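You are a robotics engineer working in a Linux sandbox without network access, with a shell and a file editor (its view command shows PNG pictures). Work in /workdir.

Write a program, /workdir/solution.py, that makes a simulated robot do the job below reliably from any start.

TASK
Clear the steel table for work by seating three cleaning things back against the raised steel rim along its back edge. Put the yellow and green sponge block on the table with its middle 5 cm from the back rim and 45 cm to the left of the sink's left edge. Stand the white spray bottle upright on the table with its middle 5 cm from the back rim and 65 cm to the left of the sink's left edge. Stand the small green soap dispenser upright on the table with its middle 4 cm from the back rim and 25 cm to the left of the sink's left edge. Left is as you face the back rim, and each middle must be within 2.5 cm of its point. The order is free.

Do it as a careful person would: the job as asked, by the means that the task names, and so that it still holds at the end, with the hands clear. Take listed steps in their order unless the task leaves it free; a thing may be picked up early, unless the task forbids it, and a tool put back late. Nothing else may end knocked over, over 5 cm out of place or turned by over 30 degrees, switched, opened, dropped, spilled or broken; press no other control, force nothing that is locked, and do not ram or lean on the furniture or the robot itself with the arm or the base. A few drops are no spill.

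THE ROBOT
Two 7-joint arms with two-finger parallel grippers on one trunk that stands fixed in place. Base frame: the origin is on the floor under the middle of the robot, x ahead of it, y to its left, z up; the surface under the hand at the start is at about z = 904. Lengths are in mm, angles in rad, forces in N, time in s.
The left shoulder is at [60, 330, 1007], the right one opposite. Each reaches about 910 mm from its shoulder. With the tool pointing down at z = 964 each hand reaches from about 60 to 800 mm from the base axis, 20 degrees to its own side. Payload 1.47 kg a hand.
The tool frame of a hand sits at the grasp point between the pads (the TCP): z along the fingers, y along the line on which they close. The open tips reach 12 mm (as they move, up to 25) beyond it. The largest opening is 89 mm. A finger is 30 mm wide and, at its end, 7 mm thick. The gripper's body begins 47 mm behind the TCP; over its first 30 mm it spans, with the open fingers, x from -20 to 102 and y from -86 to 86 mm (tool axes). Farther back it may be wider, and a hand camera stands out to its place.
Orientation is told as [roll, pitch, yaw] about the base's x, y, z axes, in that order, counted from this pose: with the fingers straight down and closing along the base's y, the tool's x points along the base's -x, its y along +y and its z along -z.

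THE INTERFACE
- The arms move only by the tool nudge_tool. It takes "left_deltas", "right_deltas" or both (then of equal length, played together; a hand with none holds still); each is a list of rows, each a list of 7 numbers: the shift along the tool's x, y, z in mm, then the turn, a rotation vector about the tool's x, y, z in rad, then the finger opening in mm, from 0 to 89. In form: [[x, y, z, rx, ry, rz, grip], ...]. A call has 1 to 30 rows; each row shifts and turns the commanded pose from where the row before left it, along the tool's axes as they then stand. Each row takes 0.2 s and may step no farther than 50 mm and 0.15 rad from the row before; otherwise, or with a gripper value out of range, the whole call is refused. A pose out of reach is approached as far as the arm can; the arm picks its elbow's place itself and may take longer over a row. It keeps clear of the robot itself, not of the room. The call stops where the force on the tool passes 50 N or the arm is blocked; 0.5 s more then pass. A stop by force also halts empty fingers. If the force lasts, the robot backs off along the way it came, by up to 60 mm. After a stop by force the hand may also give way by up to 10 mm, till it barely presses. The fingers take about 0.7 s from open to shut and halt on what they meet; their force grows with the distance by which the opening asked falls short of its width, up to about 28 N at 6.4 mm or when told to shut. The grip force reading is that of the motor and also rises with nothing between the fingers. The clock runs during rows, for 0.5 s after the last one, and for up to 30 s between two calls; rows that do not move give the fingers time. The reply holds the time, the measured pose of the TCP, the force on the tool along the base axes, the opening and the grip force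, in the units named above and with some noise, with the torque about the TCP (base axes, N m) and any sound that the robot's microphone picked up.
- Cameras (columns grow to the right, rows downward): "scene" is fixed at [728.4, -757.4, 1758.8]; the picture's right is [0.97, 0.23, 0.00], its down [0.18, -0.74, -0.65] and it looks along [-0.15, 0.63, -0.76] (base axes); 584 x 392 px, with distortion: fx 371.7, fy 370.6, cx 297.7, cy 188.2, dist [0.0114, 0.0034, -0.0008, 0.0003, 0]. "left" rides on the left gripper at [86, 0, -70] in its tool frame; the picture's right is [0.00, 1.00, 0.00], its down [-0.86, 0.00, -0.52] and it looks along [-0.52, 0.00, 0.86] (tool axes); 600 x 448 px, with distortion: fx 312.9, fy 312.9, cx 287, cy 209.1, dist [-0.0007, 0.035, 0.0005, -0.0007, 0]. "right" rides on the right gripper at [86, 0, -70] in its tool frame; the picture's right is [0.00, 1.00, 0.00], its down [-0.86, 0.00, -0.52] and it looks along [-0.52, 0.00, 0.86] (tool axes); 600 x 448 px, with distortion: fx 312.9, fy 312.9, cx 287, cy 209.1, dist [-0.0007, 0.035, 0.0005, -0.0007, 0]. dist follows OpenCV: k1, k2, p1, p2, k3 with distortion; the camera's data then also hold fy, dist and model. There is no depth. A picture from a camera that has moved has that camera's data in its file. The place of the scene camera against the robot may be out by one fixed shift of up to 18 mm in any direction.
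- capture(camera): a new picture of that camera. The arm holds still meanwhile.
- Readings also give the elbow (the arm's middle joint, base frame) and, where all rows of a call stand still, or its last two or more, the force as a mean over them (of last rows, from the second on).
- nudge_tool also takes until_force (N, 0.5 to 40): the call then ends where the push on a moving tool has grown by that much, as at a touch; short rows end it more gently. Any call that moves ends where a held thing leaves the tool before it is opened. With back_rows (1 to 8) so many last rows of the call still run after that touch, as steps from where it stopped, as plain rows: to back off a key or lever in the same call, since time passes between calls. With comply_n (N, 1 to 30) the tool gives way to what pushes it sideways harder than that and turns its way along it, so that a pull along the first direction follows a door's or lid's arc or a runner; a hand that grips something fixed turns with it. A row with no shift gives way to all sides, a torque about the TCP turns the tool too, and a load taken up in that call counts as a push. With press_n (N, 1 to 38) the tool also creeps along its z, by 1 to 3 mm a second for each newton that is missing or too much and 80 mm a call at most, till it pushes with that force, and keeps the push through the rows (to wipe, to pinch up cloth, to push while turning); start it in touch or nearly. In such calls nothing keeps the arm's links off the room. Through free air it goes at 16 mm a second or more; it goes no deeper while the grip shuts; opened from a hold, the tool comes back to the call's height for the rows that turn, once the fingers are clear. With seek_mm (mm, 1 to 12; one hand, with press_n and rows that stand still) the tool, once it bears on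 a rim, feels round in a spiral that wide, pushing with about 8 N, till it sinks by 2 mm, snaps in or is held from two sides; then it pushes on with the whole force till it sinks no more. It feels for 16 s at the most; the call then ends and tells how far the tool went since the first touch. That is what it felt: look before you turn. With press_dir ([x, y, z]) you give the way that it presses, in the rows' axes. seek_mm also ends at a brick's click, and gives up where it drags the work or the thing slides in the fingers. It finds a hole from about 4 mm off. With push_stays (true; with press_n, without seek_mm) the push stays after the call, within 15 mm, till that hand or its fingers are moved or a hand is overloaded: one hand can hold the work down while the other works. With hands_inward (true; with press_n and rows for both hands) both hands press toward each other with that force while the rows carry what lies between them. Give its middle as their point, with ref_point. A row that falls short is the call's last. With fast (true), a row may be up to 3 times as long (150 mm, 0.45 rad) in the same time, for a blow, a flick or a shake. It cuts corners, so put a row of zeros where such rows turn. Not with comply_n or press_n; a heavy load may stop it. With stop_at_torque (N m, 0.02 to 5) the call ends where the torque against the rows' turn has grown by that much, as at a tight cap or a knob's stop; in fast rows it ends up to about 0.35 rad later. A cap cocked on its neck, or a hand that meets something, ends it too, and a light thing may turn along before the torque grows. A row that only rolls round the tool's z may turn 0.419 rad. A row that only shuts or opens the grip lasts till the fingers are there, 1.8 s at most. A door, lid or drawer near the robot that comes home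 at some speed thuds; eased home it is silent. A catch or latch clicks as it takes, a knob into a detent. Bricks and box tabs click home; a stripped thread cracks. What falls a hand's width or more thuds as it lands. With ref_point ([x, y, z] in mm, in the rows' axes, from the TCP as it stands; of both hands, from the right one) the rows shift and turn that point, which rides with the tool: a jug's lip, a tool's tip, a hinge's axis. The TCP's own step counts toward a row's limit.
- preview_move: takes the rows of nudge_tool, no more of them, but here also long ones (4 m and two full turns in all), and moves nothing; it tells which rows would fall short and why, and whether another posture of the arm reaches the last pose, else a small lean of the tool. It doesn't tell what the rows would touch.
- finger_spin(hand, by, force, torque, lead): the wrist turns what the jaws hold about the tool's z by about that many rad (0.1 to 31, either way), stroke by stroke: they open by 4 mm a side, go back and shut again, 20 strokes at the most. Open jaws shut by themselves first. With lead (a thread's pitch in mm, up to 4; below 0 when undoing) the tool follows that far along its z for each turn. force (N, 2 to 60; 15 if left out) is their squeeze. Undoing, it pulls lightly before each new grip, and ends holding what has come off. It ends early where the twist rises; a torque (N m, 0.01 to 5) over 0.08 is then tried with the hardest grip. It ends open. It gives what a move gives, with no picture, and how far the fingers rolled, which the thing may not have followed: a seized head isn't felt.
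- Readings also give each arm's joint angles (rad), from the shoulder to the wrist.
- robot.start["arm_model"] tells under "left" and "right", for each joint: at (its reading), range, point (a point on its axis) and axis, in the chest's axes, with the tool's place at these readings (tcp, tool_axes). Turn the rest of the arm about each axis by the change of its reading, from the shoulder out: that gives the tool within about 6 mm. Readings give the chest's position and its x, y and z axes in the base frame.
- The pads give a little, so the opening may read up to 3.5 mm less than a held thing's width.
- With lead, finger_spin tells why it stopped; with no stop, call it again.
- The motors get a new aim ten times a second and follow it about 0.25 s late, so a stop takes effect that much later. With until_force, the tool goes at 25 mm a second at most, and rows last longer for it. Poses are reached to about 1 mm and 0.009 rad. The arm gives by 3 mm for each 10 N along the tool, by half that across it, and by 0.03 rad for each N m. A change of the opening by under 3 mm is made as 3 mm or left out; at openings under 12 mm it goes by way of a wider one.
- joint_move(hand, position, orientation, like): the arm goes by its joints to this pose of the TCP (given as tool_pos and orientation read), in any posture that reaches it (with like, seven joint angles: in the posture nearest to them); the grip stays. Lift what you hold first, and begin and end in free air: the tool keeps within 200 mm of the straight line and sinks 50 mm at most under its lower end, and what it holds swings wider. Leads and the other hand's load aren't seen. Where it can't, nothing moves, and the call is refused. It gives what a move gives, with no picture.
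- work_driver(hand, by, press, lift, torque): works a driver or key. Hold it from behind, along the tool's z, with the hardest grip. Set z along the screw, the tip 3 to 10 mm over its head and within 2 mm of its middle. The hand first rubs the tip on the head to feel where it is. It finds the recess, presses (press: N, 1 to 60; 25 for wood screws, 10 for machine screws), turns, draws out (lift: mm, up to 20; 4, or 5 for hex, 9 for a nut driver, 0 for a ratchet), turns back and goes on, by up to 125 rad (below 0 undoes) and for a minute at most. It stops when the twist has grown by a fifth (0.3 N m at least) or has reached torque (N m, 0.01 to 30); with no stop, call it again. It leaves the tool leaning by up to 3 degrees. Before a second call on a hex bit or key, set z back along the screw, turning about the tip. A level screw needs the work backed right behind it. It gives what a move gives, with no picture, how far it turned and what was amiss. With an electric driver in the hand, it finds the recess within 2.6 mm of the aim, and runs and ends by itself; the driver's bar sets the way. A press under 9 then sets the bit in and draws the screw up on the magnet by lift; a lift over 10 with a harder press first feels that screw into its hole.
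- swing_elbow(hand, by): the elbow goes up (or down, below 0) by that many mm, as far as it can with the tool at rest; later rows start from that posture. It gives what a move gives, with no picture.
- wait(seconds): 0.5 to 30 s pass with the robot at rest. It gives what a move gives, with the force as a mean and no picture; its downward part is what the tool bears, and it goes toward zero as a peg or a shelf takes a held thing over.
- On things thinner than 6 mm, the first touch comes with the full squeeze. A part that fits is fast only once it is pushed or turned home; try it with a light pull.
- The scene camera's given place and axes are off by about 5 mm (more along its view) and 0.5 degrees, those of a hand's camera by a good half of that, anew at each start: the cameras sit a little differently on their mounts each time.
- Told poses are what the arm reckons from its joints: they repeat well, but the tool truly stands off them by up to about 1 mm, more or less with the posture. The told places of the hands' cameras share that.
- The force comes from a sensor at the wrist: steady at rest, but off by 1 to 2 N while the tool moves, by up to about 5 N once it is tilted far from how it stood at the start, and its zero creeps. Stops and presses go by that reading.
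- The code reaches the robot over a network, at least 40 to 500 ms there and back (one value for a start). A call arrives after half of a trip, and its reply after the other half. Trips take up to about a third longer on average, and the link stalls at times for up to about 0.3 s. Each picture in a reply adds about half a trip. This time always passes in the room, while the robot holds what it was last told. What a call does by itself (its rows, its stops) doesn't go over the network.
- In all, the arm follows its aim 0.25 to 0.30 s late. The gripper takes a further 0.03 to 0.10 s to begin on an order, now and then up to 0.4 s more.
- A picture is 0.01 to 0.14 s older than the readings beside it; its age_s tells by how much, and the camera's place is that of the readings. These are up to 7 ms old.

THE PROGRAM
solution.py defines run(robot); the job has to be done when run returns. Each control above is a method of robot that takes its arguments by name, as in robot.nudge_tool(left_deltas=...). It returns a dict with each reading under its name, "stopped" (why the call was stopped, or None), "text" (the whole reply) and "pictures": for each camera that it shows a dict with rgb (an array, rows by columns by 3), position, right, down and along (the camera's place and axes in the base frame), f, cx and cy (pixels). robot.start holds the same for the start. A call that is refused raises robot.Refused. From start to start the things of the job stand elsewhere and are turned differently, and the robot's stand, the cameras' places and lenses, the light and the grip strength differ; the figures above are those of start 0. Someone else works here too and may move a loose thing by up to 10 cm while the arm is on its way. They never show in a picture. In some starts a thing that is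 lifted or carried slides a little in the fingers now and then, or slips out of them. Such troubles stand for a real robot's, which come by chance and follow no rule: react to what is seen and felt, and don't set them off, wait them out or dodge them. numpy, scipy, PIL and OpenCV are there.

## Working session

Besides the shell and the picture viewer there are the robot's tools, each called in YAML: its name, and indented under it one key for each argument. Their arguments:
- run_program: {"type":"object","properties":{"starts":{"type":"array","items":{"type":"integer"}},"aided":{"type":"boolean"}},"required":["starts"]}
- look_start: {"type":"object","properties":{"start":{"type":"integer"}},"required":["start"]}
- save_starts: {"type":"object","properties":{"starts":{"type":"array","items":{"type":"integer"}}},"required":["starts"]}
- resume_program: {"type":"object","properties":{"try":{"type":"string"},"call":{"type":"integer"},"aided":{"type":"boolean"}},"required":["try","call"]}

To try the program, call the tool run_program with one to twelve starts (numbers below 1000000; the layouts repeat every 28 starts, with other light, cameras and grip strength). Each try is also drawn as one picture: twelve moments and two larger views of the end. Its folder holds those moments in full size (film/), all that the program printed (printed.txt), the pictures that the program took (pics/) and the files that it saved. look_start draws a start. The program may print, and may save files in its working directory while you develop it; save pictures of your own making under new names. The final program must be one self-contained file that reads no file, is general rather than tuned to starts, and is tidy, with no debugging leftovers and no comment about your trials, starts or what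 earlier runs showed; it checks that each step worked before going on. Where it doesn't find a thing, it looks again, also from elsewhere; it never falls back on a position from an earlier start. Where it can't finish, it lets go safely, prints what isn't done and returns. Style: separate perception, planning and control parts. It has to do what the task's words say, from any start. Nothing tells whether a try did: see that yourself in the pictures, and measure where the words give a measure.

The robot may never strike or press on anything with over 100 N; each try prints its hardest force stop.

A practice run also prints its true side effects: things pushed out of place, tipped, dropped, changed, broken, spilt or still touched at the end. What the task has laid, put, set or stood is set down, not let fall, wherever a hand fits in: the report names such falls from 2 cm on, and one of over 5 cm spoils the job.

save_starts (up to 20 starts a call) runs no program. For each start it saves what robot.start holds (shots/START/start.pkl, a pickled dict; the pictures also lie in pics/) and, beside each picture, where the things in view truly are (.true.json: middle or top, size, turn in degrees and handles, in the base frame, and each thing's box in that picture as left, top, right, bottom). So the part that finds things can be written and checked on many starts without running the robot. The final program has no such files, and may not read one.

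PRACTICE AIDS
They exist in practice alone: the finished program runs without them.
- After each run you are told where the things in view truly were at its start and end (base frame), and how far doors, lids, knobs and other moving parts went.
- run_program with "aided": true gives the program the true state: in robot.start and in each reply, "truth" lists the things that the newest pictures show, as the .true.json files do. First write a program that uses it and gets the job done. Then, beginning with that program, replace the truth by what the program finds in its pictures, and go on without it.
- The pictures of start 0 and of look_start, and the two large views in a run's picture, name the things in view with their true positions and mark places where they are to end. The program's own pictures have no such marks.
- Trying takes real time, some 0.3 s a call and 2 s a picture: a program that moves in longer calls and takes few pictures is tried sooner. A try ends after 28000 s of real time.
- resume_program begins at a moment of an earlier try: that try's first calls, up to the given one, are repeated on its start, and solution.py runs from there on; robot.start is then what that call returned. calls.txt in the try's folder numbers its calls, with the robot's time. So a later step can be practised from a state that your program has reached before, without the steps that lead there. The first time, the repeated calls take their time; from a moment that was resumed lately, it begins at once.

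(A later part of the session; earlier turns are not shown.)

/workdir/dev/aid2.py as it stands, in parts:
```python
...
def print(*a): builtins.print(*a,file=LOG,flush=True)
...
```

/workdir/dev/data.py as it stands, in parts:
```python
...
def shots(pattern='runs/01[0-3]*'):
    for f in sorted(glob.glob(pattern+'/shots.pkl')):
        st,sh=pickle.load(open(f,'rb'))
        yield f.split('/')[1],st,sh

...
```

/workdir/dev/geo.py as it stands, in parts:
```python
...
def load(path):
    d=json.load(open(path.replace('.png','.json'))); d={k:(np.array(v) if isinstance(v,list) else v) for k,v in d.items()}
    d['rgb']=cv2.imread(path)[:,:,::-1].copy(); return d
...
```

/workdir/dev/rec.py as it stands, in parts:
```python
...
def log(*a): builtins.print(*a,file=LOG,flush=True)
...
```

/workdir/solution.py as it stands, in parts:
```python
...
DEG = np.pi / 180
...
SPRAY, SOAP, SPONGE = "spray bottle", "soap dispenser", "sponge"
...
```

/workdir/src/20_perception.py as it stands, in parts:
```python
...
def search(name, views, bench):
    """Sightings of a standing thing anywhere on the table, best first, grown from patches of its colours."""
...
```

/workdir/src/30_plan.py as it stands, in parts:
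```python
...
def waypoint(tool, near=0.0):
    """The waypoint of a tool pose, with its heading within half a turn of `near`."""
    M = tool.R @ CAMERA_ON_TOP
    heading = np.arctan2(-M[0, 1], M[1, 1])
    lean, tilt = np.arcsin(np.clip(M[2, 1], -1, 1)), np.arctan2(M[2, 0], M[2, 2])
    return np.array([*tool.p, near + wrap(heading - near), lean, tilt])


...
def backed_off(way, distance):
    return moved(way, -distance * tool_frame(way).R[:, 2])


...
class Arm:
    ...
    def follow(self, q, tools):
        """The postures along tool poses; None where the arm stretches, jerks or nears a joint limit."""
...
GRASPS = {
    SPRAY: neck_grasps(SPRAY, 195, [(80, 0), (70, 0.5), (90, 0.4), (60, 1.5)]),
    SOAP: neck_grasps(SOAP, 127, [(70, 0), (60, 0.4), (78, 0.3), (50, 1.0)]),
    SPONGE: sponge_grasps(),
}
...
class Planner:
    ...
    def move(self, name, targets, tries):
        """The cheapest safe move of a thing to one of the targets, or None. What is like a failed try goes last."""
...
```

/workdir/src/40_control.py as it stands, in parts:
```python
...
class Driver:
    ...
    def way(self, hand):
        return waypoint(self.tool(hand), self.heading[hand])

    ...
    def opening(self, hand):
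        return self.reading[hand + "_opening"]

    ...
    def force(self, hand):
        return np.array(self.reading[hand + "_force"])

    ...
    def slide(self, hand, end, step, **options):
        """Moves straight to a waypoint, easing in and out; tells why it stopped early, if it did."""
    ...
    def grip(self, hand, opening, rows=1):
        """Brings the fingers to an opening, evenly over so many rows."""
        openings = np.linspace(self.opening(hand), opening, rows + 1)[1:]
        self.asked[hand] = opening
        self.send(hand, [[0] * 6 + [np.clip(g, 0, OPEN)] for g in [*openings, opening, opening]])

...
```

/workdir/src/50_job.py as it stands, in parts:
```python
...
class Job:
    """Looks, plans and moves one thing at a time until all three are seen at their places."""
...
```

```bash
cd /workdir && cat dev/rec.py dev/build.sh dev/ev.py dev/mom.py; ls runs/020_start70; cut -c1-230 runs/020_start70/log.txt | head -90
```

```text
import pickle,time,builtins
LOG=open('log.txt','w')
def log(*a): builtins.print(*a,file=LOG,flush=True)
def print(*a): builtins.print(*a); log('PRINT',*a)
np.set_printoptions(precision=1,suppress=True,linewidth=200)
def true_pose(n,t):
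    c=np.array(t['centre'],float)
    if n==SPONGE:
        k=np.array(t['corners']); e=max([k[1]-k[0],k[2]-k[1]],key=np.linalg.norm); yaw=np.arctan2(e[1],e[0])
    else: yaw=np.radians(t['yaw']+180)
    f=on_table(c[0],c[1],yaw); return f.shifted(-(f.R@SHAPES[n].middle)*(1,1,0))
class Rec:
    def __init__(s,robot): s.r=robot; s.start=robot.start; s.Refused=robot.Refused; s.truth={}; s.note(robot.start); s.shots=[]; s.last=robot.start
    def note(s,r):
        for t in r.get('truth',[]):
            o=s.truth.get(t['name'])
            if o and not t['name'].startswith(s.watch or '#') and 'centre' in t and np.linalg.norm(np.subtract(t['centre'],o['centre']))>3: log('TRUTH CHANGE',t['name'],o['centre'],t['centre'],o.get('yaw'),t.get('yaw'),t.get('tilt'))
            s.truth[t['name']]=t
    def __getattr__(s,n):
        f=getattr(s.r,n)
        def g(**k):
            try: r=f(**k)
            except s.Refused as e: log('REFUSED',n,e); raise
            s.note(r)
            if n=='capture': s.shots.append(dict(cam=k['camera'],pic=r['pictures'][k['camera']],truth=dict(s.truth),reading={a:b for a,b in s.last.items() if a not in('pictures','truth','text')},tag=s.tag,watch=s.watch)); log('      shot',len(s.shots)-1,k['camera'],s.tag)
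            elif 'clock' in r:
                s.last=r; h=s.h=s.h if n=='wait' else 'left' if 'left_deltas' in k or k.get('hand')=='left' else 'right'
                extra=[l[:90] for l in r['text'].split('\n') if not l.startswith(('left','right','clock','chest'))]
                log('   ',r['clock'],h[0],r[h+'_tool_pos'],'F',r[h+'_force'],'g',r[h+'_opening'],r[h+'_finger_force'],s.show(),*extra)
            return r
        return g
    tag=''; watch=None; h='left'
    def show(s):
        t=s.truth.get(s.watch)
        return '' if t is None else (t['centre'],t.get('yaw'),t.get('tilt'))
REC=None
def tagged(cls,name):
    f=getattr(cls,name)
    def g(self,*a):
        old=REC.tag; REC.tag={'close_in':'take'}.get(name,name)
        if name=='make':
            m=a[0]; REC.watch=m.name; log('MOVE',m.name,m.arm.hand,'seat',m.seat[:3],np.degrees(m.seat[3:]),'place',m.place[:3],np.degrees(m.place[3:]),'miss %.0f'%self.world.with_thing(m.name,m.target).miss(m.name))
        t0=time.process_time()
        try: return f(self,*a)
        finally:
            REC.tag=old
            if name=='make': REC.watch=None
            if name in('survey','let_go','seat_anew'): log(name.upper(),'cpu %.0f'%(time.process_time()-t0),state(self.world))
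    setattr(cls,name,g)
def err(n,p):
    if p is None: return 'None'
    if n not in REC.truth: return '%s'%p.p[:2]
    P=true_pose(n,REC.truth[n]); k=1+(n==SPONGE); return '%s %.0f'%((p.p-P.p)[:2],wrap((p.yaw-P.yaw)*k)/k/DEG)
def state(w):
    T=REC.truth.get('steel table top'); out=''
    if w.bench is not None: out+='bench %s %.1f'%(w.bench.p[:2]-(np.add(T['top'][:2],(340,-470)) if T else 0),w.bench.yaw/DEG)
    for n in SHAPES: out+=' | %s %s miss %.0f'%(n[:3],err(n,w.things.get(n)),w.miss(n))
    return out+' litter %s'%np.array(w.litter).round().tolist()
for _n in ('survey','make','approach','close_in','carry','let_go','seat_anew','withdraw','unfold'): tagged(Job,_n)
_sd=Job.set_down
def sd(self,*a):
    log('SET_DOWN'); return _sd(self,*a)
Job.set_down=sd
_track=track
def track(name,views,things,bench):
    p=_track(name,views,things,bench)
    if p is not None or name==REC.watch or REC.tag=='survey': log('        track',name[:3],err(name,p))
    return p
_find_slip=find_slip
def find_slip(name,view,tool,load,last):
    s=_find_slip(name,view,tool,load,last); t=REC.truth.get(name)
    log('        slip',None if s is None else s/(1,1,DEG,DEG,DEG),'true rel',t and tool.inward(t['centre']),t and t.get('tilt')); return s
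_run=run
def run(robot):
    global REC
    REC=Rec(robot)
    try: _run(REC)
    finally: pickle.dump((robot.start,REC.shots),open('shots.pkl','wb'))

_gw=Driver.give_way
def gw(self,hand,free):
    log('   give_way',self.force(hand)-free); _gw(self,hand,free)
Driver.give_way=gw
#!/bin/sh
cd /workdir; cat src/00_head.py src/10_shapes.py src/20_perception.py src/30_plan.py src/40_control.py src/50_job.py $1 > solution.py; python3 -m pyflakes solution.py 2>/dev/null; python3 -c "import ast;ast.parse(open('solution.py').read())"; wc -l solution.py
import sys,glob,re,pickle,numpy as np
for d in sorted(glob.glob(sys.argv[1])):
    L=open(d+'/log.txt').read().split('\n')
    st,shots=pickle.load(open(d+'/shots.pkl','rb'))
    T=shots[-1]['truth']; out=d.split('/')[-1]
    if 'steel table top' in T:
        t=np.array(T['steel table top']['top'][:2])
        for n,g in (('spray bottle',(290,180)),('soap dispenser',(300,-220)),('sponge',(290,-20))):
            out+=' %s %.0f'%(n[:3],np.linalg.norm(T[n]['centre'][:2]-t-g))
    out+=' push %s'%[round(float(np.hypot(*map(float,l.split('[')[1].strip(' ]').split()[:2]))),1) for l in L if 'give_way' in l]+' moves %d'%sum(l.startswith('MOVE') for l in L)+' reseat %d'%sum(l.startswith('SEAT_ANEW') for l in L)
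    cur=None; rel=[]; mx=0
    for l in L+['MOVE']:
        if l.startswith('MOVE'):
            if len(rel)>1:
                r=np.array(rel); dv=np.linalg.norm(r-r[0],axis=1).max()
                if dv>4.5 and 'spo' not in cur or dv>8: out+=' [slide %s %.0f]'%(cur,dv)
            cur=l[5:8]; rel=[]
        m=re.search(r'true rel \[(.*)\] (\S+)',l)
        if m:
            v=[float(x) for x in m.group(1).split()]
            if v[2]<80: rel.append(v)
        m=re.search(r'\], -?[\d.]+, (\d+)\)',l)
        if m: mx=max(mx,int(m.group(1)))
    out+=' maxtilt %d'%mx
    print(out)
    for l in L:
        if l.startswith(('PRINT','REFUSED')): print('     ',l[:160])
import sys,glob,pickle,numpy as np
from scipy.spatial.transform import Rotation
np.set_printoptions(precision=1,suppress=True,linewidth=200)
def tool(r,h): return np.array(r[h+'_tool_pos']),Rotation.from_euler('xyz',r[h+'_orientation']).as_matrix()@np.diag([-1.,1,-1])
for d in sys.argv[2:]:
    st,shots=pickle.load(open('runs/'+d+'/shots.pkl','rb')); print(d)
    for i,s in enumerate(shots):
        if not s['watch'] or not s['watch'].startswith(sys.argv[1]): continue
        r,h=s['reading'],s['cam']; p,R=tool(r,h); M=R.T@r[h+'_moment']; F=R.T@r[h+'_force']
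        if s['tag'] in('take',): M0,F0=M,F; 
        if s['tag'] in ('carry','seat_anew','take'):
            dM,dF=R@(M-M0),R@(F-F0); t=s['truth'][s['watch']]
            hd=np.arctan2(R[1,2],R[0,2]); c,sn=np.cos(hd),np.sin(hd); H=np.array([[c,sn],[-sn,c]])
            com=np.array([-dM[1],dM[0]])/dF[2]*1000 if dF[2]<-1.5 else np.zeros(2)
            print(i,s['tag'],'dF',dF,'M %s'%(M*100),'com',H@com,'true',H@(t['centre']-p)[:2],t['centre'][2]-p[2],t.get('tilt'))
calls.txt
film
film.png
log.txt
pics
printed.txt
shots.pkl
solution.py
    6.0 l [277.0, 277.4, 1253.4] F [0.2, 0.0, 0.0] g 88.8 0.0 
    8.4 l [399.6, 297.6, 1413.9] F [-0.2, -0.3, 0.0] g 88.8 0.0 
    9.5 l [399.7, 297.4, 1414.3] F [0.3, 0.1, 0.2] g 88.8 0.1 
      shot 0 left 
    10.9 r [390.0, -37.0, 1229.0] F [-0.1, 0.3, -0.5] g 88.8 0.0 
    16.9 r [390.2, -37.2, 1228.8] F [-0.1, 0.7, -0.2] g 88.8 0.0 
    19.7 r [399.8, -297.0, 1414.4] F [0.9, -0.9, -0.1] g 88.8 0.1 
    21.1 r [400.2, -297.5, 1413.7] F [0.1, -0.9, 0.6] g 88.8 0.0 
      shot 1 right 
      shot 2 left survey
      shot 3 right survey
    25.1 l [329.8, 259.9, 1404.2] F [0.4, -0.2, -0.5] g 88.8 0.0 
      shot 4 left survey
    28.4 l [400.3, 296.3, 1413.2] F [-0.1, -0.1, 0.1] g 88.8 0.1 
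    29.2 l [400.0, 297.2, 1414.4] F [0.1, -0.1, 0.0] g 88.8 0.0 
    32.4 r [329.8, -259.8, 1404.0] F [0.9, 0.2, -0.1] g 88.8 0.1 
      shot 5 right survey
    35.8 r [400.1, -297.2, 1415.0] F [0.4, -0.9, 0.0] g 88.8 0.1 
    36.6 r [400.1, -297.0, 1413.4] F [0.4, -1.1, 0.3] g 88.8 0.1 
    39.4 l [329.7, 359.3, 1403.6] F [0.2, 0.2, 0.0] g 88.8 0.1 
      shot 6 left survey
    42.3 l [400.1, 297.6, 1414.2] F [0.2, 0.0, 0.0] g 88.8 0.0 
    43.1 l [400.4, 297.3, 1414.0] F [0.0, 0.0, -0.1] g 88.8 0.0 
    44.9 r [399.8, -420.6, 1405.4] F [0.3, -0.7, 0.1] g 88.8 0.0 
      shot 7 right survey
    46.9 r [400.3, -296.9, 1412.8] F [0.3, -1.2, 0.6] g 88.8 0.1 
    47.7 r [400.0, -296.9, 1414.0] F [0.6, -1.0, 0.2] g 88.8 0.1 
SURVEY cpu 7 bench [-2.8  0. ] 0.0 | spr [-0.7  2. ] 2 miss 520 | soa [1.3 0.9] -2 miss 465 | spo [ 1.3 -0.8] 0 miss 492 litter [[708.0, 636.0, 37.0, 30.0], [201.0, 547.0, 28.0, 8.0]]
MOVE spray bottle left seat [ 306.3  608.5 1100.9] [111.5   0.   80. ] place [ 770.4  397.1 1100.9] [70.  0. 80.] miss 1
    59.1 l [338.6, 531.0, 1243.7] F [-0.3, 0.2, -0.2] g 66.0 0.2 ([303.0, 620.0, 1039.0], -90.0, 0)
      shot 8 left approach
        track spr [-0.4  1.4] 1
    60.6 l [337.3, 530.2, 1180.2] F [0.5, -0.1, 0.2] g 66.0 0.2 ([303.0, 620.0, 1039.0], -90.0, 0)
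      shot 9 left approach
        track spr [-0.5  1.4] 1
    62.2 l [336.7, 530.7, 1115.0] F [-0.1, 0.5, -0.3] g 66.0 0.0 ([303.0, 620.0, 1039.0], -90.0, 0)
      shot 10 left approach
        track spr [-0.1  2.3] 1
    63.8 l [337.1, 530.6, 1115.5] F [-0.2, 0.2, -0.1] g 66.0 0.0 ([303.0, 620.0, 1039.0], -90.0, 0)
    66.4 l [321.5, 571.9, 1107.9] F [0.4, 0.1, 0.2] g 66.0 0.0 ([303.0, 620.0, 1039.0], -90.0, 0)
      shot 11 left take
        track spr [-0.1  2.3] 1
    69.0 l [307.1, 608.7, 1100.9] F [0.0, 0.0, -0.1] g 66.0 0.0 ([303.0, 620.0, 1039.0], -90.0, 0)
      shot 12 left take
        track spr [0.3 1.1] 1
    71.1 l [306.7, 608.8, 1101.0] F [-0.2, -0.2, -0.3] g 32.4 27.9 ([303.0, 620.0, 1039.0], -90.0, 0)
      shot 13 left carry
        slip [-0.8 -1.1 -0.7  0.   0. ] true rel [-59.    0.6  22.4] 0
    73.5 l [307.5, 609.0, 1128.2] F [0.0, 0.3, -1.7] g 34.3 28.2 ([300.0, 596.0, 1049.0], -97.0, 15)
      shot 14 left carry
        slip [-20.8   0.8 -18.    7.5  -3. ] true rel [-79.6 -12.2   4. ] 15
SET_DOWN
    75.5 l [307.5, 608.9, 1128.2] F [0.0, 0.3, -2.0] g 34.3 27.6 ([300.0, 596.0, 1049.0], -97.0, 15)
    78.1 l [308.0, 607.7, 1124.2] F [0.0, -0.3, 0.0] g 34.3 28.1 ([300.0, 596.0, 1045.0], -97.0, 15) stopped in row 10 (left hand): the force on the tool changed by as much as was asked; the 
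    79.7 l [307.8, 608.1, 1124.1] F [0.1, -0.3, 0.4] g 34.3 28.1 ([300.0, 596.0, 1045.0], -97.0, 15) stopped in row 5 (left hand): the force on the tool changed by as much as was asked; the c
    81.3 l [307.8, 608.1, 1124.1] F [-0.1, -0.3, 0.3] g 34.3 28.1 ([300.0, 596.0, 1045.0], -97.0, 15) stopped in row 5 (left hand): the force on the tool changed by as much as was asked; the c
    82.9 l [307.5, 608.5, 1124.1] F [-0.3, -0.3, 0.3] g 34.3 27.5 ([300.0, 596.0, 1045.0], -97.0, 15) stopped in row 5 (left hand): the force on the tool changed by as much as was asked; the c
    84.7 l [307.4, 609.3, 1123.7] F [-0.1, 0.2, -1.6] g 42.0 0.4 ([298.0, 593.0, 1045.0], -97.0, 14)
    87.7 l [306.9, 608.4, 1100.7] F [-0.5, -0.8, 1.0] g 42.5 1.2 ([303.0, 588.0, 1044.0], -94.0, 12)
    89.8 l [307.3, 609.3, 1100.4] F [-0.4, -0.2, -2.8] g 55.7 0.0 ([303.0, 581.0, 1044.0], -93.0, 10)
   give_way [-0.4 -0.5 -0.8]
    90.9 l [307.3, 609.3, 1100.4] F [-0.6, -0.1, -3.1] g 55.7 0.2 ([303.0, 581.0, 1044.0], -93.0, 10)
      shot 15 left seat_anew
        track spr None
SEAT_ANEW cpu 1 bench [-2.8  0. ] 0.0 | spr [ 0.6 41.9] 4 miss 519 | soa [1.3 0.9] -2 miss 465 | spo [ 1.3 -0.8] 0 miss 492 litter [[708.0, 636.0, 37.0, 30.0], [201.0, 547.0, 28.0, 8.0]]
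    92.5 l [307.3, 609.3, 1100.4] F [-0.3, -0.2, -3.5] g 55.7 0.0 ([303.0, 581.0, 1044.0], -93.0, 10)
SET_DOWN
    93.6 l [307.3, 609.3, 1100.4] F [-0.3, -0.1, -3.3] g 55.7 0.2 ([303.0, 581.0, 1043.0], -93.0, 10)
    95.9 l [307.6, 608.1, 1095.9] F [-0.1, -1.1, 0.1] g 55.7 0.2 ([301.0, 574.0, 1042.0], -90.0, 6) stopped in row 9 (left hand): the force on the tool changed by as much as was asked; the c
    98.0 l [306.9, 608.8, 1095.9] F [-0.6, -0.8, 0.1] g 42.7 0.8 ([305.0, 576.0, 1043.0], -92.0, 8)
    99.2 l [307.3, 610.4, 1099.2] F [-0.2, 0.3, -7.1] g 42.5 0.1 ([311.0, 573.0, 1044.0], -90.0, 9)
    101.6 l [307.3, 610.4, 1099.6] F [0.0, -0.4, -1.6] g 56.4 0.1 ([312.0, 572.0, 1044.0], -90.0, 10)
   give_way [ 0.3 -0.3  1.7]
    102.6 l [307.3, 610.4, 1099.6] F [0.4, -0.5, -1.6] g 56.4 0.1 ([312.0, 572.0, 1044.0], -90.0, 10)
    104.0 l [311.0, 607.6, 1099.9] F [-0.1, -0.4, -2.1] g 56.4 0.0 ([316.0, 570.0, 1044.0], -90.0, 9) stopped in row 3 (left hand): the force on the tool changed by as much as was asked; the c
    105.1 l [310.7, 607.8, 1099.7] F [-0.3, -0.1, -5.2] g 56.4 0.1 ([316.0, 570.0, 1044.0], -90.0, 10)
    107.1 l [310.7, 607.8, 1099.8] F [-0.2, 0.2, -5.7] g 56.4 0.0 ([316.0, 570.0, 1044.0], -90.0, 10)
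    110.3 l [340.7, 530.6, 1114.4] F [0.0, 0.6, -7.8] g 56.4 0.0 ([350.0, 490.0, 1057.0], -90.0, 12)
      shot 16 left let_go
        track spr None
    111.7 l [340.7, 530.7, 1114.3] F [0.2, 0.5, -8.1] g 56.4 0.0 ([350.0, 490.0, 1057.0], -90.0, 12)
    116.0 l [311.2, 607.9, 1101.7] F [-0.4, -2.5, 4.9] g 56.4 0.0 ([321.0, 564.0, 1045.0], -90.0, 16)
SET_DOWN
    117.0 l [311.0, 607.8, 1101.1] F [-0.2, -1.0, 2.1] g 56.4 0.0 ([320.0, 564.0, 1045.0], -91.0, 16)
    118.4 l [310.9, 606.9, 1099.5] F [0.3, -0.5, -0.6] g 56.4 0.0 ([319.0, 563.0, 1045.0], -91.0, 16) stopped in row 4 (left hand): the force on the tool changed by as much as was asked; the c
    119.9 l [310.7, 607.3, 1099.1] F [0.0, -0.5, -0.4] g 56.4 0.1 ([317.0, 563.0, 1045.0], -91.0, 16) stopped in row 5 (left hand): the force on the tool changed by as much as was asked; the c
    121.5 l [310.9, 607.0, 1097.4] F [-0.4, -0.8, 0.9] g 56.4 0.1 ([316.0, 563.0, 1044.0], -91.0, 16) stopped in row 5 (left hand): the force on the tool changed by as much as was asked; the c
    123.2 l [310.9, 607.0, 1097.5] F [0.0, -1.1, 0.7] g 56.4 0.0 ([316.0, 563.0, 1044.0], -91.0, 16) stopped in row 5 (left hand): the force on the tool changed by as much as was asked; the c
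    125.8 l [310.6, 607.1, 1097.8] F [-0.2, -0.8, 2.2] g 41.5 0.1 ([319.0, 564.0, 1045.0], -94.0, 16)
    126.8 l [311.0, 608.2, 1100.2] F [0.3, -0.6, -0.7] g 41.5 0.0 ([320.0, 565.0, 1045.0], -94.0, 16)
```

```bash
cd /workdir && cut -c1-200 runs/020_start70/log.txt | sed -n 90,175p; ls runs/020_start70/pics | head -50
```

```text
    126.8 l [311.0, 608.2, 1100.2] F [0.3, -0.6, -0.7] g 41.5 0.0 ([320.0, 565.0, 1045.0], -94.0, 16)
    128.6 l [311.2, 608.5, 1100.5] F [-0.2, -0.8, 0.1] g 55.7 0.1 ([319.0, 565.0, 1045.0], -94.0, 16)
   give_way [ 0.   0.2 -2. ]
    129.6 l [311.2, 608.5, 1100.5] F [-0.1, -0.7, 0.2] g 55.7 0.0 ([319.0, 565.0, 1045.0], -94.0, 16)
    131.6 l [311.2, 608.5, 1100.5] F [0.1, -0.8, -0.1] g 55.7 0.1 ([319.0, 565.0, 1045.0], -94.0, 16)
    134.8 l [341.3, 530.6, 1113.7] F [-0.2, 0.2, -8.1] g 55.7 0.1 ([345.0, 487.0, 1055.0], -95.0, 13)
      shot 17 left let_go
        track spr None
    136.2 l [341.2, 530.9, 1113.7] F [-0.4, 0.2, -8.1] g 55.7 0.0 ([345.0, 487.0, 1055.0], -95.0, 13)
    140.4 l [312.7, 607.7, 1102.9] F [1.6, -2.0, 2.9] g 55.7 0.0 ([318.0, 561.0, 1045.0], -93.0, 16)
SET_DOWN
    141.5 l [312.5, 607.8, 1102.9] F [1.4, -1.9, 3.0] g 55.7 0.0 ([317.0, 561.0, 1045.0], -93.0, 16)
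    143.4 l [310.9, 608.4, 1098.0] F [-0.1, -0.5, 1.1] g 55.9 0.5 ([314.0, 562.0, 1045.0], -94.0, 17) stopped in row 7 (left hand): the force on the tool changed by as much as was asked; the c
    145.0 l [312.2, 608.2, 1098.4] F [-0.1, -0.6, 1.0] g 55.7 0.2 ([315.0, 562.0, 1045.0], -94.0, 17) stopped in row 5 (left hand): the force on the tool changed by as much as was asked; the c
    146.3 l [311.0, 608.4, 1098.5] F [-0.2, -0.5, 0.9] g 55.9 0.4 ([315.0, 562.0, 1045.0], -94.0, 17) stopped in row 4 (left hand): the force on the tool changed by as much as was asked; the c
    147.9 l [311.5, 607.9, 1098.4] F [0.0, -0.6, 0.8] g 55.7 0.8 ([315.0, 562.0, 1045.0], -94.0, 17) stopped in row 5 (left hand): the force on the tool changed by as much as was asked; the c
    149.9 l [310.9, 608.2, 1098.7] F [0.1, -0.3, 0.4] g 42.0 0.0 ([319.0, 564.0, 1045.0], -94.0, 17)
    150.9 l [313.2, 608.4, 1100.4] F [0.1, -0.4, -0.2] g 42.0 0.4 ([320.0, 563.0, 1045.0], -94.0, 17)
    152.9 l [313.4, 607.9, 1100.5] F [0.3, -0.8, -0.4] g 55.9 0.1 ([320.0, 563.0, 1045.0], -94.0, 17)
   give_way [-1.1  1.1 -3.4]
    153.9 l [313.4, 607.9, 1100.5] F [0.3, -0.4, -0.3] g 55.9 0.0 ([320.0, 563.0, 1045.0], -94.0, 17)
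    155.1 l [309.6, 613.1, 1100.7] F [0.1, -0.2, 0.0] g 55.9 0.1 ([317.0, 567.0, 1045.0], -94.0, 19)
    156.2 l [310.0, 612.9, 1100.7] F [0.1, -0.7, -0.2] g 55.9 0.0 ([317.0, 567.0, 1045.0], -94.0, 19)
    157.3 l [305.1, 617.2, 1099.8] F [0.0, -0.5, -0.2] g 55.9 0.3 ([310.0, 569.0, 1044.0], -95.0, 20)
    158.4 l [305.3, 617.1, 1099.8] F [-0.1, -0.7, -0.4] g 55.9 0.1 ([310.0, 569.0, 1045.0], -95.0, 20)
    159.6 l [300.4, 620.9, 1100.2] F [-0.1, -0.5, -0.5] g 55.9 0.7 ([307.0, 571.0, 1044.0], -97.0, 21)
    160.7 l [300.5, 620.8, 1100.2] F [-0.2, -0.5, 0.1] g 55.9 0.3 ([307.0, 571.0, 1044.0], -97.0, 21)
    161.8 l [296.3, 624.8, 1100.0] F [-0.2, -0.3, -0.4] g 55.9 0.4 ([304.0, 574.0, 1044.0], -100.0, 23)
    162.9 l [296.2, 624.7, 1100.1] F [-0.2, -0.5, -0.1] g 55.9 0.0 ([304.0, 574.0, 1044.0], -100.0, 23)
    164.1 l [292.2, 629.0, 1099.7] F [0.2, -0.5, -0.5] g 56.4 0.4 ([301.0, 577.0, 1043.0], -102.0, 24)
    166.1 l [292.2, 629.0, 1099.8] F [0.1, -0.1, -0.2] g 55.9 0.2 ([301.0, 577.0, 1043.0], -102.0, 24)
    169.3 l [321.5, 551.1, 1113.5] F [0.3, 0.1, -7.9] g 56.4 0.8 ([319.0, 508.0, 1053.0], -104.0, 16)
      shot 18 left let_go
        track spr None
    170.7 l [321.6, 551.1, 1113.4] F [0.0, 0.3, -8.1] g 56.4 1.1 ([319.0, 508.0, 1053.0], -104.0, 16)
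LET_GO cpu 1 bench [-2.8  0. ] 0.0 | spr [-29.9 134.5] 15 miss 541 | soa [1.3 0.9] -2 miss 465 | spo [ 1.3 -0.8] 0 miss 492 litter [[708.0, 636.0, 37.0, 30.0], [201.0, 547.0, 28.0, 8.0]]
PRINT Starting over with the spray bottle: it does not stand where it was set down.
    172.5 l [321.6, 553.0, 1244.7] F [0.3, 0.1, -8.0] g 56.4 0.2 ([318.0, 510.0, 1184.0], -104.0, 16)
    177.5 l [401.1, 298.7, 1416.4] F [0.3, 0.7, -8.0] g 56.4 0.2 ([375.0, 308.0, 1376.0], 143.0, 23)
    179.4 l [402.1, 299.2, 1414.9] F [0.6, 0.4, -7.7] g 88.3 0.1 ([397.0, 322.0, 1373.0], 145.0, 14)
    180.2 l [400.7, 297.2, 1412.1] F [0.2, 0.0, -7.8] g 88.3 0.1 ([395.0, 317.0, 1370.0], 144.0, 13)
      shot 19 left survey
TRUTH CHANGE spray bottle [394.0, 315.0, 1370.0] [390.0, 312.0, 1370.0] 144.0 143.0 16
      shot 20 right survey
        track spr None
TRUTH CHANGE spray bottle [390.0, 312.0, 1370.0] [344.0, 280.0, 1360.0] 143.0 74.0 15
    184.2 l [330.0, 260.2, 1404.4] F [0.6, -0.3, -8.2] g 88.3 0.0 
      shot 21 left survey
TRUTH CHANGE spray bottle [345.0, 279.0, 1360.0] [389.0, 313.0, 1372.0] 74.0 144.0 16
    187.5 l [399.9, 296.2, 1413.8] F [-0.2, -0.5, -8.1] g 88.3 0.0 
TRUTH CHANGE spray bottle [389.0, 313.0, 1372.0] [391.0, 316.0, 1370.0] 144.0 144.0 16
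    188.3 l [400.8, 296.7, 1412.1] F [-0.2, 0.0, -7.7] g 88.3 0.1 
    191.5 r [329.4, -259.6, 1404.7] F [0.7, 0.3, 0.0] g 88.8 0.1 
      shot 22 right survey
    194.8 r [401.1, -296.9, 1413.2] F [0.4, -0.6, 0.3] g 88.8 0.2 
    195.7 r [399.7, -297.5, 1414.4] F [-0.1, -0.6, 0.1] g 88.8 0.0 
        track spr None
TRUTH CHANGE spray bottle [391.0, 316.0, 1370.0] [307.0, 360.0, 1361.0] 144.0 -161.0 13
    199.4 l [329.3, 360.4, 1405.7] F [0.1, 0.0, -8.0] g 88.3 0.0 
TRUTH CHANGE spray bottle trigger [443.0, 287.0, 1450.0] [358.0, 384.0, 1440.0] None None None
      shot 23 left survey
TRUTH CHANGE spray bottle [307.0, 359.0, 1361.0] [393.0, 318.0, 1370.0] -161.0 145.0 15
TRUTH CHANGE spray bottle trigger [358.0, 384.0, 1440.0] [443.0, 288.0, 1448.0] None None None
    202.4 l [400.7, 296.8, 1412.1] F [0.1, 0.4, -8.0] g 88.3 0.0 
    203.2 l [401.1, 297.6, 1412.7] F [0.1, -0.2, -8.0] g 88.3 0.1 
    205.0 r [400.3, -420.4, 1403.6] F [-0.2, -0.2, 0.1] g 88.8 0.1 
      shot 24 right survey
    207.0 r [400.4, -296.1, 1413.6] F [0.6, -0.9, -0.3] g 88.8 0.1 
    207.8 r [399.9, -296.9, 1414.4] F [0.3, -0.9, -0.2] g 88.8 0.0 
TRUTH CHANGE spray bottle [393.0, 316.0, 1370.0] [532.0, 393.0, 1363.0] 144.0 119.0 16
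TRUTH CHANGE spray bottle trigger [443.0, 288.0, 1449.0] [567.0, 345.0, 1440.0] None None None
    213.2 l [520.6, 378.6, 1402.1] F [0.6, 0.0, -8.0] g 88.3 0.1 
      shot 25 left survey
TRUTH CHANGE spray bottle [530.0, 393.0, 1363.0] [394.0, 315.0, 1372.0] 119.0 145.0 13
    215.6 l [398.9, 297.3, 1413.9] F [0.3, 0.2, -7.8] g 88.3 0.0 
TRUTH CHANGE spray bottle [394.0, 315.0, 1372.0] [397.0, 317.0, 1371.0] 145.0 145.0 13
    216.5 l [400.6, 297.1, 1412.7] F [0.1, 0.4, -7.8] g 88.3 0.1 
TRUTH CHANGE spray bottle [397.0, 317.0, 1371.0] [389.0, 317.0, 1369.0] 145.0 144.0 17
    218.8 r [519.6, -200.6, 1403.1] F [0.5, -0.5, 0.3] g 88.8 0.0 
      shot 26 right survey
    221.2 r [400.3, -297.7, 1414.9] F [0.2, -1.1, 0.1] g 88.8 0.1 
    222.0 r [400.4, -297.2, 1414.4] F [0.3, -0.5, 0.2] g 88.8 0.0 
TRUTH CHANGE spray bottle [390.0, 314.0, 1369.0] [323.0, 443.0, 1364.0] 144.0 154.0 15
    231.6 l [300.3, 420.6, 1405.3] F [0.3, 0.0, -7.8] g 88.3 0.1 
TRUTH CHANGE spray bottle trigger [567.0, 345.0, 1440.0] [379.0, 424.0, 1443.0] None None None
      shot 27 left survey
000_left.json
000_left.png
000_right.json
000_right.png
000_scene.json
000_scene.png
005_left.json
005_left.png
011_right.json
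011_right.png
012_left.json
012_left.png
013_right.json
013_right.png
016_left.json
016_left.png
021_right.json
021_right.png
026_left.json
026_left.png
031_right.json
031_right.png
036_left.json
036_left.png
038_left.json
038_left.png
040_left.json
040_left.png
044_left.json
044_left.png
046_left.json
046_left.png
048_left.json
048_left.png
051_left.json
051_left.png
063_left.json
063_left.png
078_left.json
078_left.png
096_left.json
096_left.png
122_left.json
122_left.png
130_left.json
130_left.png
131_right.json
131_right.png
133_left.json
133_left.png
```

```bash
cd /workdir && python3 - <<'E'
import pickle,numpy as np,cv2
st,sh=pickle.load(open('runs/020_start70/shots.pkl','rb'))
ims=[np.asarray(sh[i]['pic']['rgb'],np.uint8)[...,::-1] for i in (12,13,14,15,16,19)]
cv2.imwrite('v/a.png',np.vstack([np.hstack(ims[:3]),np.hstack(ims[3:])]))
E
ls runs/020_start70/film
```

```text
00_0s.png
01_32s.png
02_66s.png
03_94s.png
04_118s.png
05_153s.png
06_191s.png
07_258s.png
08_322s.png
09_418s.png
10_527s.png
11_657s.png
```

View /workdir/v/a.png

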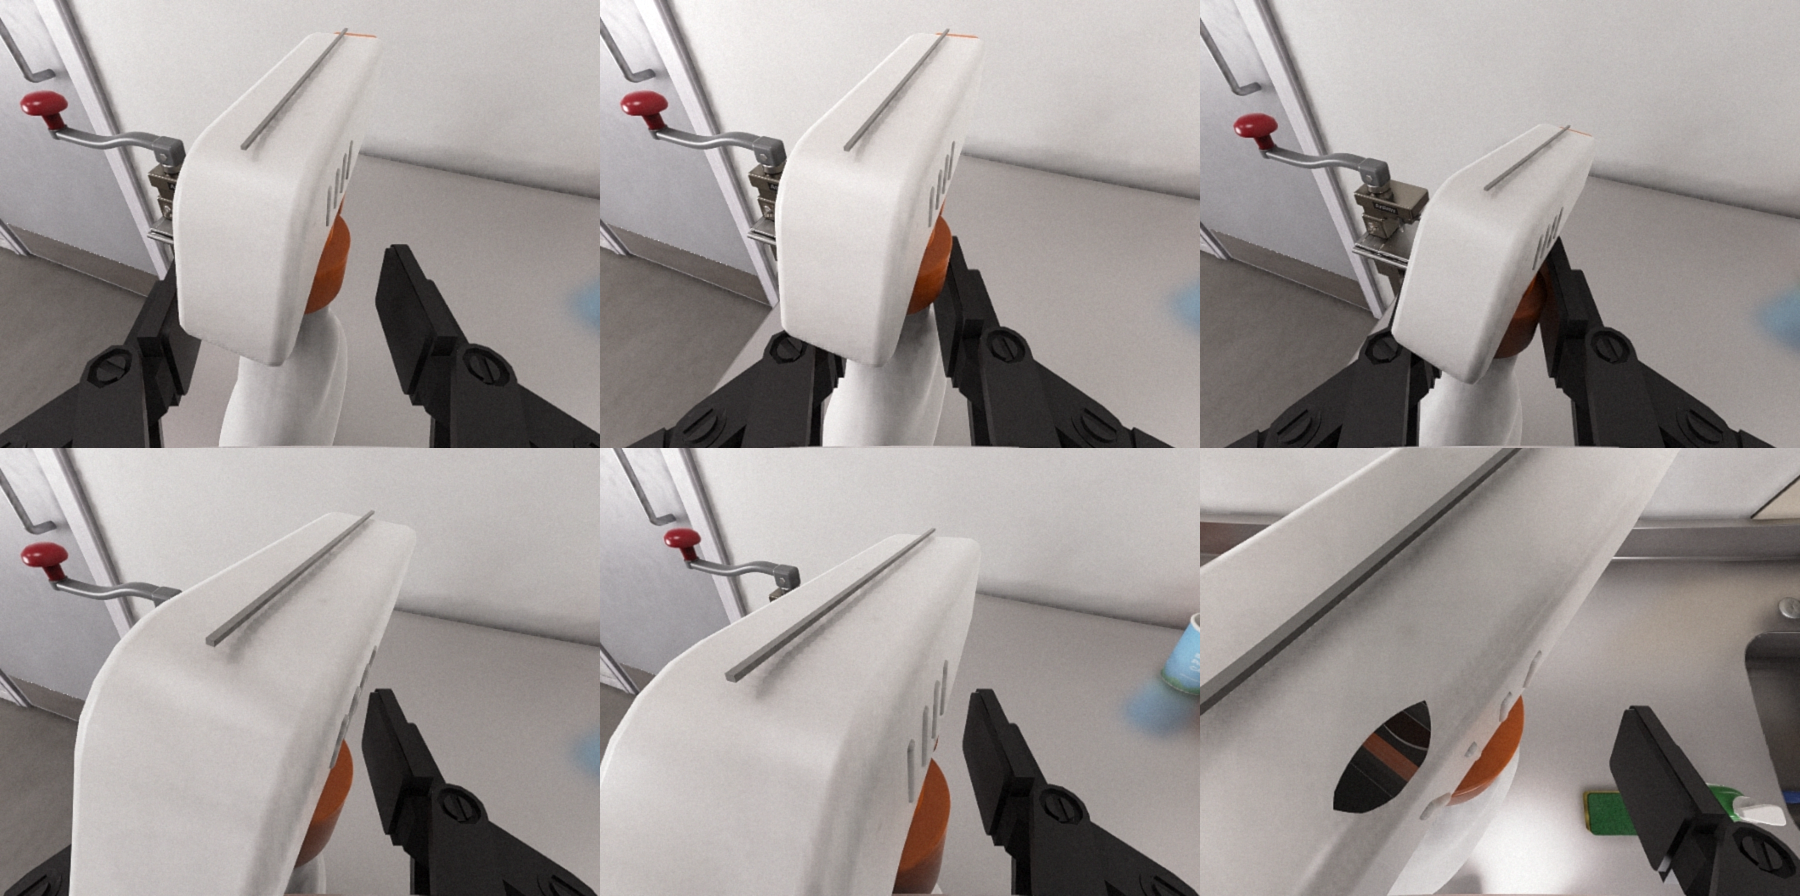

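```bash
cd /workdir && python3 - <<'E'
import glob,re
for d in sorted(glob.glob('runs/*')):
    for f in ('log.txt','printed.txt'):
        try: L=open(d+'/'+f).read().split('\n')
        except: continue
        cur=None;out=[]
        for l in L:
            if l.startswith('MOVE'):
                cur=l if 'spray' in l else None; n=0
                if cur: out.append('\n   '+' '.join(l.split()[3:14]))
            m=re.search(r'\] g ([\d.]+) ([\d.]+)',l)
            if cur and m and float(m.group(2))>10 and n<3: out.append(m.group(1)); n+=1
        if out and d[5:8]<'015' : print(d,*out)
        if out: break
E
head -50 dev/aid2.py
```

```text
runs/009_start0 
   left True [45. 0. 78.] [35. 0. 78.] 40.7
runs/010_start0 
   left True [45. 0. 78.] [35. 0. 78.] 34.9 30.9 30.9
runs/011_start1 
   right True [75. 0. 68.] [35. 0. 68.] 32.5 32.5 32.5
runs/011_start3 
   left True [-60. 0. 78.] [-60. 0. 78.] 30.8 30.8 30.8
runs/011_start4 
   left True [-15. 0. 78.] [-15. 0. 78.]
runs/011_start5 
   left True [15. 0. 78.] [15. 0. 78.]
runs/011_start6 
   left True [-60. 0. 78.] [-50. 0. 78.] 31.3 30.3 30.3
runs/011_start7 
   left True [-60. 0. 78.] [-60. 0. 78.] 31.6 31.6 30.8
runs/011_start8 
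   right True [30. 0. 78.] [30. 0. 78.]
runs/011_start9 
   left True [60. 0. 68.] [40. 0. 68.] 32.3 32.3 32.3
runs/012_start10 
   left True [40. 0. 80.] [10. 0. 80.] 32.3 32.3 32.3
runs/012_start11 
   right True [40. 0. 80.] [30. 0. 80.] 32.4 32.4 32.4
runs/012_start12 
   left True [70. 0. 80.] [30. 0. 80.] 32.3 32.3 32.3
runs/012_start13 
   left True [60. 0. 80.] [40. 0. 80.] 32.5 32.5 32.5
runs/012_start3 
   left True [80. 0. 80.] [60. 0. 80.] 32.4 32.4 32.4
runs/012_start4 
   left True [30. 0. 80.] [30. 0. 80.] 32.5 32.5 32.5
runs/012_start5 
   left True [30. 0. 80.] [20. 0. 80.] 32.3 32.3 32.8
runs/012_start6 
   left True [90. 0. 80.] [70. 0. 80.] 32.3 32.3 32.3
runs/012_start7 
   left True [30. 0. 80.] [30. 0. 80.] 32.3 32.3 32.3
runs/012_start8 
   left True [30. 0. 80.] [30. 0. 80.] 32.4 32.8 32.8
runs/013_start10 
   left True [40. 0. 80.] [10. 0. 80.] 32.3 32.3 32.3
runs/013_start14 
   left True [130. 0. 70.] [-50. 0. 70.] 32.4 32.4 32.4
runs/013_start15 
   left True [60. 0. 80.] [20. 0. 80.] 32.5 32.5 32.5
runs/013_start16 
   left True [30. 0. 80.] [30. 0. 80.] 32.5 32.5 32.5
runs/013_start17 
   left True [30. 0. 80.] [30. 0. 80.] 32.5 32.5 32.5
runs/013_start18 
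   left True [50. 0. 70.] [20. 0. 70.] 32.5 32.5 32.5
runs/013_start19 
   left True [110. 0. 80.] [70. 0. 80.] 32.4 32.4 32.4
runs/013_start20 
   left True [50. 0. 80.] [50. 0. 80.] 32.3 32.3 32.3
runs/013_start5 
   left True [30. 0. 80.] [20. 0. 80.] 32.3 32.3 32.3
runs/013_start8 
   left True [30. 0. 80.] [30. 0. 80.] 32.4 32.4 32.4
import pickle,time,builtins
LOG=open('log.txt','w')
def print(*a): builtins.print(*a,file=LOG,flush=True)
np.set_printoptions(precision=1,suppress=True,linewidth=200)
class Rec:
    def __init__(s,robot): s.r=robot; s.start=robot.start; s.Refused=robot.Refused; s.truth={}; s.note(robot.start); s.shots=[]; s.last=robot.start
    def note(s,r):
        for t in r.get('truth',[]): s.truth[t['name']]=t
    def __getattr__(s,n):
        f=getattr(s.r,n)
        def g(**k):
            r=f(**k); s.note(r)
            if n=='capture': s.shots.append(dict(cam=k['camera'],pic=r['pictures'][k['camera']],truth=dict(s.truth),reading={a:b for a,b in s.last.items() if a not in('pictures','truth','text')},tag=s.tag))
            elif 'clock' in r:
                s.last=r; h='left' if 'left_deltas' in k or k.get('hand')=='left' else 'right'
                extra=[l for l in r['text'].split('\n') if not l.startswith(('left','right','clock','chest'))]
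                print('   ',r['clock'],h[0],r[h+'_tool_pos'],'F',r[h+'_force'],'M',r[h+'_moment'],'g',r[h+'_opening'],r[h+'_finger_force'],s.show(),*extra)
            return r
        return g
    tag=''; watch=None
    def show(s):
        t=s.truth.get(s.watch)
        return '' if t is None else (t['centre'],t.get('yaw'),t.get('tilt'))
def true_pose(n,t):
    c=np.array(t['centre'],float)
    if n==SPONGE:
        k=np.array(t['corners']); e=[k[1]-k[0],k[2]-k[1]]; e=max(e,key=np.linalg.norm); yaw=np.arctan2(e[1],e[0])
    else: yaw=np.radians(t['yaw']+180)
    f=on_table(c[0],c[1],yaw); return f.shifted(-(f.R@SHAPES[n].middle)*(1,1,0))
CARRY_LIFT=32.
def run(robot):
    r=Rec(robot); d=Driver(r)
    arms={h:Arm(h,robot.start) for h in HANDS}; w=World(arms)
    def sync(): w.postures={h:d.posture(h) for h in HANDS}
    def upd():
        for n in SHAPES:
            if n in r.truth: w.things[n]=true_pose(n,r.truth[n])
    def shot(c,tag): r.tag=tag; d.picture(c)
    try:
        for h,a in arms.items():
            sync(); best=None
            for near in (3,-3):
                s=waypoint(d.tool(h),near); ways=[s,moved(s,UP*max(0,1230-s[2])),a.home]
                q=w.trace(a,d.posture(h),ways,OPEN)
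                if q is not None and (best is None or abs(q[6])<best[0]): best=abs(q[6]),ways
            d.heading[h]=best[1][0][3]; d.follow(h,best[1][1:],d.FREE); d.take_posture(h,a.home,a.home_posture())
        LOOK={'left':[(330,260,1400,-70,55),(330,360,1400,55,55)],'right':[(330,-260,1400,70,55),(400,-420,1414,-20,42)]}
        for h,a in arms.items():
            shot(h,'home')
            for k,(x,y,z,hd,t) in enumerate(LOOK[h]):
```

```bash
cd /workdir && grep -n "neck_grasps(\|SPRAY.*19[0-9]\|SPRAY.*18[0-9]" runs/010_start0/solution.py runs/011_start6/solution.py | cut -c1-220; sed -n 1,40p runs/011_start6/log.txt | cut -c1-170 | grep -A14 "MOVE spray"
sed -i 's/neck_grasps(SPRAY, 195,/neck_grasps(SPRAY, 187,/' src/30_plan.py && dev/build.sh dev/rec.py && OMP_NUM_THREADS=1 python3 - <<'E'
exec(open('/workdir/solution.py').read().split('import pickle')[0])
for g in GRASPS[SPRAY]:
    w=waypoint(g.seat); print(round(w[3]/DEG),round(w[5]/DEG),end=' | ')
E
```

```text
runs/010_start0/solution.py:464:def neck_grasps(name, height, dip, width, tilts):
runs/010_start0/solution.py:493:    SPRAY: neck_grasps(SPRAY, 187, 12, 28, [(78, 0), (68, 0.6), (88, 0.4)]),
runs/010_start0/solution.py:494:    SOAP: neck_grasps(SOAP, 127, 0, 31, [(70, 0), (60, 0.5), (78, 0.3)]),
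runs/011_start6/solution.py:464:def neck_grasps(name, height, dip, width, tilts):
runs/011_start6/solution.py:493:    SPRAY: neck_grasps(SPRAY, 195, 19, 31, [(78, 0), (68, 0.6), (88, 0.4)]),
runs/011_start6/solution.py:494:    SOAP: neck_grasps(SOAP, 127, 0, 31, [(70, 0), (60, 0.5), (78, 0.3)]),
MOVE spray bottle left True [-60.   0.  78.] [-50.   0.  78.]
    24.0 l [538.9, 165.0, 1273.0] F [-0.7, 0.3, 1.0] M [0.08, -0.01, 0.05] g 66.0 0.0 ([396.0, 442.0, 1039.0], -90.0, 0)
    27.7 l [350.6, 518.5, 1245.0] F [-0.8, 0.2, 1.6] M [0.21, 0.08, 0.09] g 66.0 0.2 ([396.0, 442.0, 1039.0], -90.0, 0)
    29.8 l [349.9, 519.4, 1099.6] F [-0.7, 0.2, 1.7] M [0.23, 0.1, 0.08] g 66.0 0.1 ([396.0, 442.0, 1039.0], -90.0, 0)
    32.4 l [372.0, 480.4, 1090.3] F [-0.6, 0.1, 1.5] M [0.2, 0.08, 0.07] g 66.0 0.1 ([396.0, 442.0, 1039.0], -90.0, 0)
    34.7 l [391.7, 445.8, 1081.9] F [-0.6, 0.3, 1.4] M [0.17, 0.07, 0.04] g 66.0 0.0 ([396.0, 442.0, 1039.0], -90.0, 0)
    36.5 l [391.7, 446.0, 1082.0] F [-0.7, 0.4, 1.5] M [0.19, 0.08, 0.05] g 52.0 0.1 ([396.0, 442.0, 1039.0], -90.0, 0)
    38.5 l [391.0, 446.5, 1099.5] F [-0.8, -0.1, -4.8] M [-0.02, 0.14, 0.07] g 44.9 0.0 ([398.0, 457.0, 1046.0], -89.0, 13)
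    41.5 l [391.5, 447.2, 1100.9] F [-0.7, 0.2, -0.3] M [0.06, 0.05, 0.06] g 31.3 27.9 ([389.0, 458.0, 1047.0], -87.0, 16)
    44.2 l [391.3, 446.5, 1117.2] F [-0.8, 0.1, -6.5] M [0.0, -0.01, 0.09] g 30.3 25.4 ([386.0, 461.0, 1063.0], -86.0, 19)
    51.0 l [730.4, 413.3, 1114.6] F [-1.0, 0.3, -6.5] M [0.0, -0.02, 0.08] g 30.3 25.4 ([723.0, 427.0, 1061.0], -76.0, 20)
    52.9 l [774.7, 414.2, 1116.6] F [-0.9, 0.4, -6.1] M [0.01, -0.03, 0.08] g 30.3 25.7 ([767.0, 428.0, 1063.0], -76.0, 20)
    57.4 l [775.5, 412.8, 1100.1] F [-0.7, 0.4, -2.9] M [0.03, 0.01, 0.05] g 30.3 25.7 ([768.0, 426.0, 1046.0], -76.0, 19)
lower None
    60.1 l [775.5, 412.4, 1099.3] F [-1.0, 0.4, -2.6] M [0.03, 0.15, 0.05] g 43.9 0.1 ([771.0, 429.0, 1046.0], -77.0, 19)
1592 solution.py
-60 80 | -60 70 | -60 90 | -60 60 | -50 80 | -50 70 | -50 90 | -50 60 | -40 80 | -40 70 | -40 90 | -40 60 | -30 80 | -30 70 | -30 90 | -20 80 | -20 70 | -20 90 | -10 80 | -10 70 | -10 90 | 0 80 | 0 70 | 0 90 | 10 80 | 10 70 | 10 90 | 20 80 | 20 70 | 20 90 | 30 80 | 30 70 | 30 90 | 40 80 | 40 70 | 40 90 | 40 60 | 50 80 | 50 70 | 50 90 | 50 60 | 60 80 | 60 70 | 60 90 | 60 60 | 
```

```bash
cd /workdir && cat > dev/prof.py <<'E'

def _prof(self, move):
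    d,h=self.driver,move.arm.hand
    base=d.way(h)
    z0=base[2]-187-1.9
    log('heading rel',np.degrees(waypoint(move.grasp.seat)[3:]))
    for z in (200,196,193,190,187,184,180,175,170,160):
        w=base.copy(); w[2]=z0+z+1.9
        d.follow(h,w,d.NEAR); d.grip(h,0,3); log('PROF',z,d.opening(h),d.force(h)); d.grip(h,56)
    d.slide(h,backed_off(d.way(h),85),d.NEAR)
    raise SystemExit
Job.carry=_prof
_r2=run
def run(robot):
    try: _r2(robot)
    except SystemExit: pass
E
cat dev/rec.py dev/prof.py > /tmp/x.py; dev/build.sh /tmp/x.py
```

```text
1608 solution.py
```

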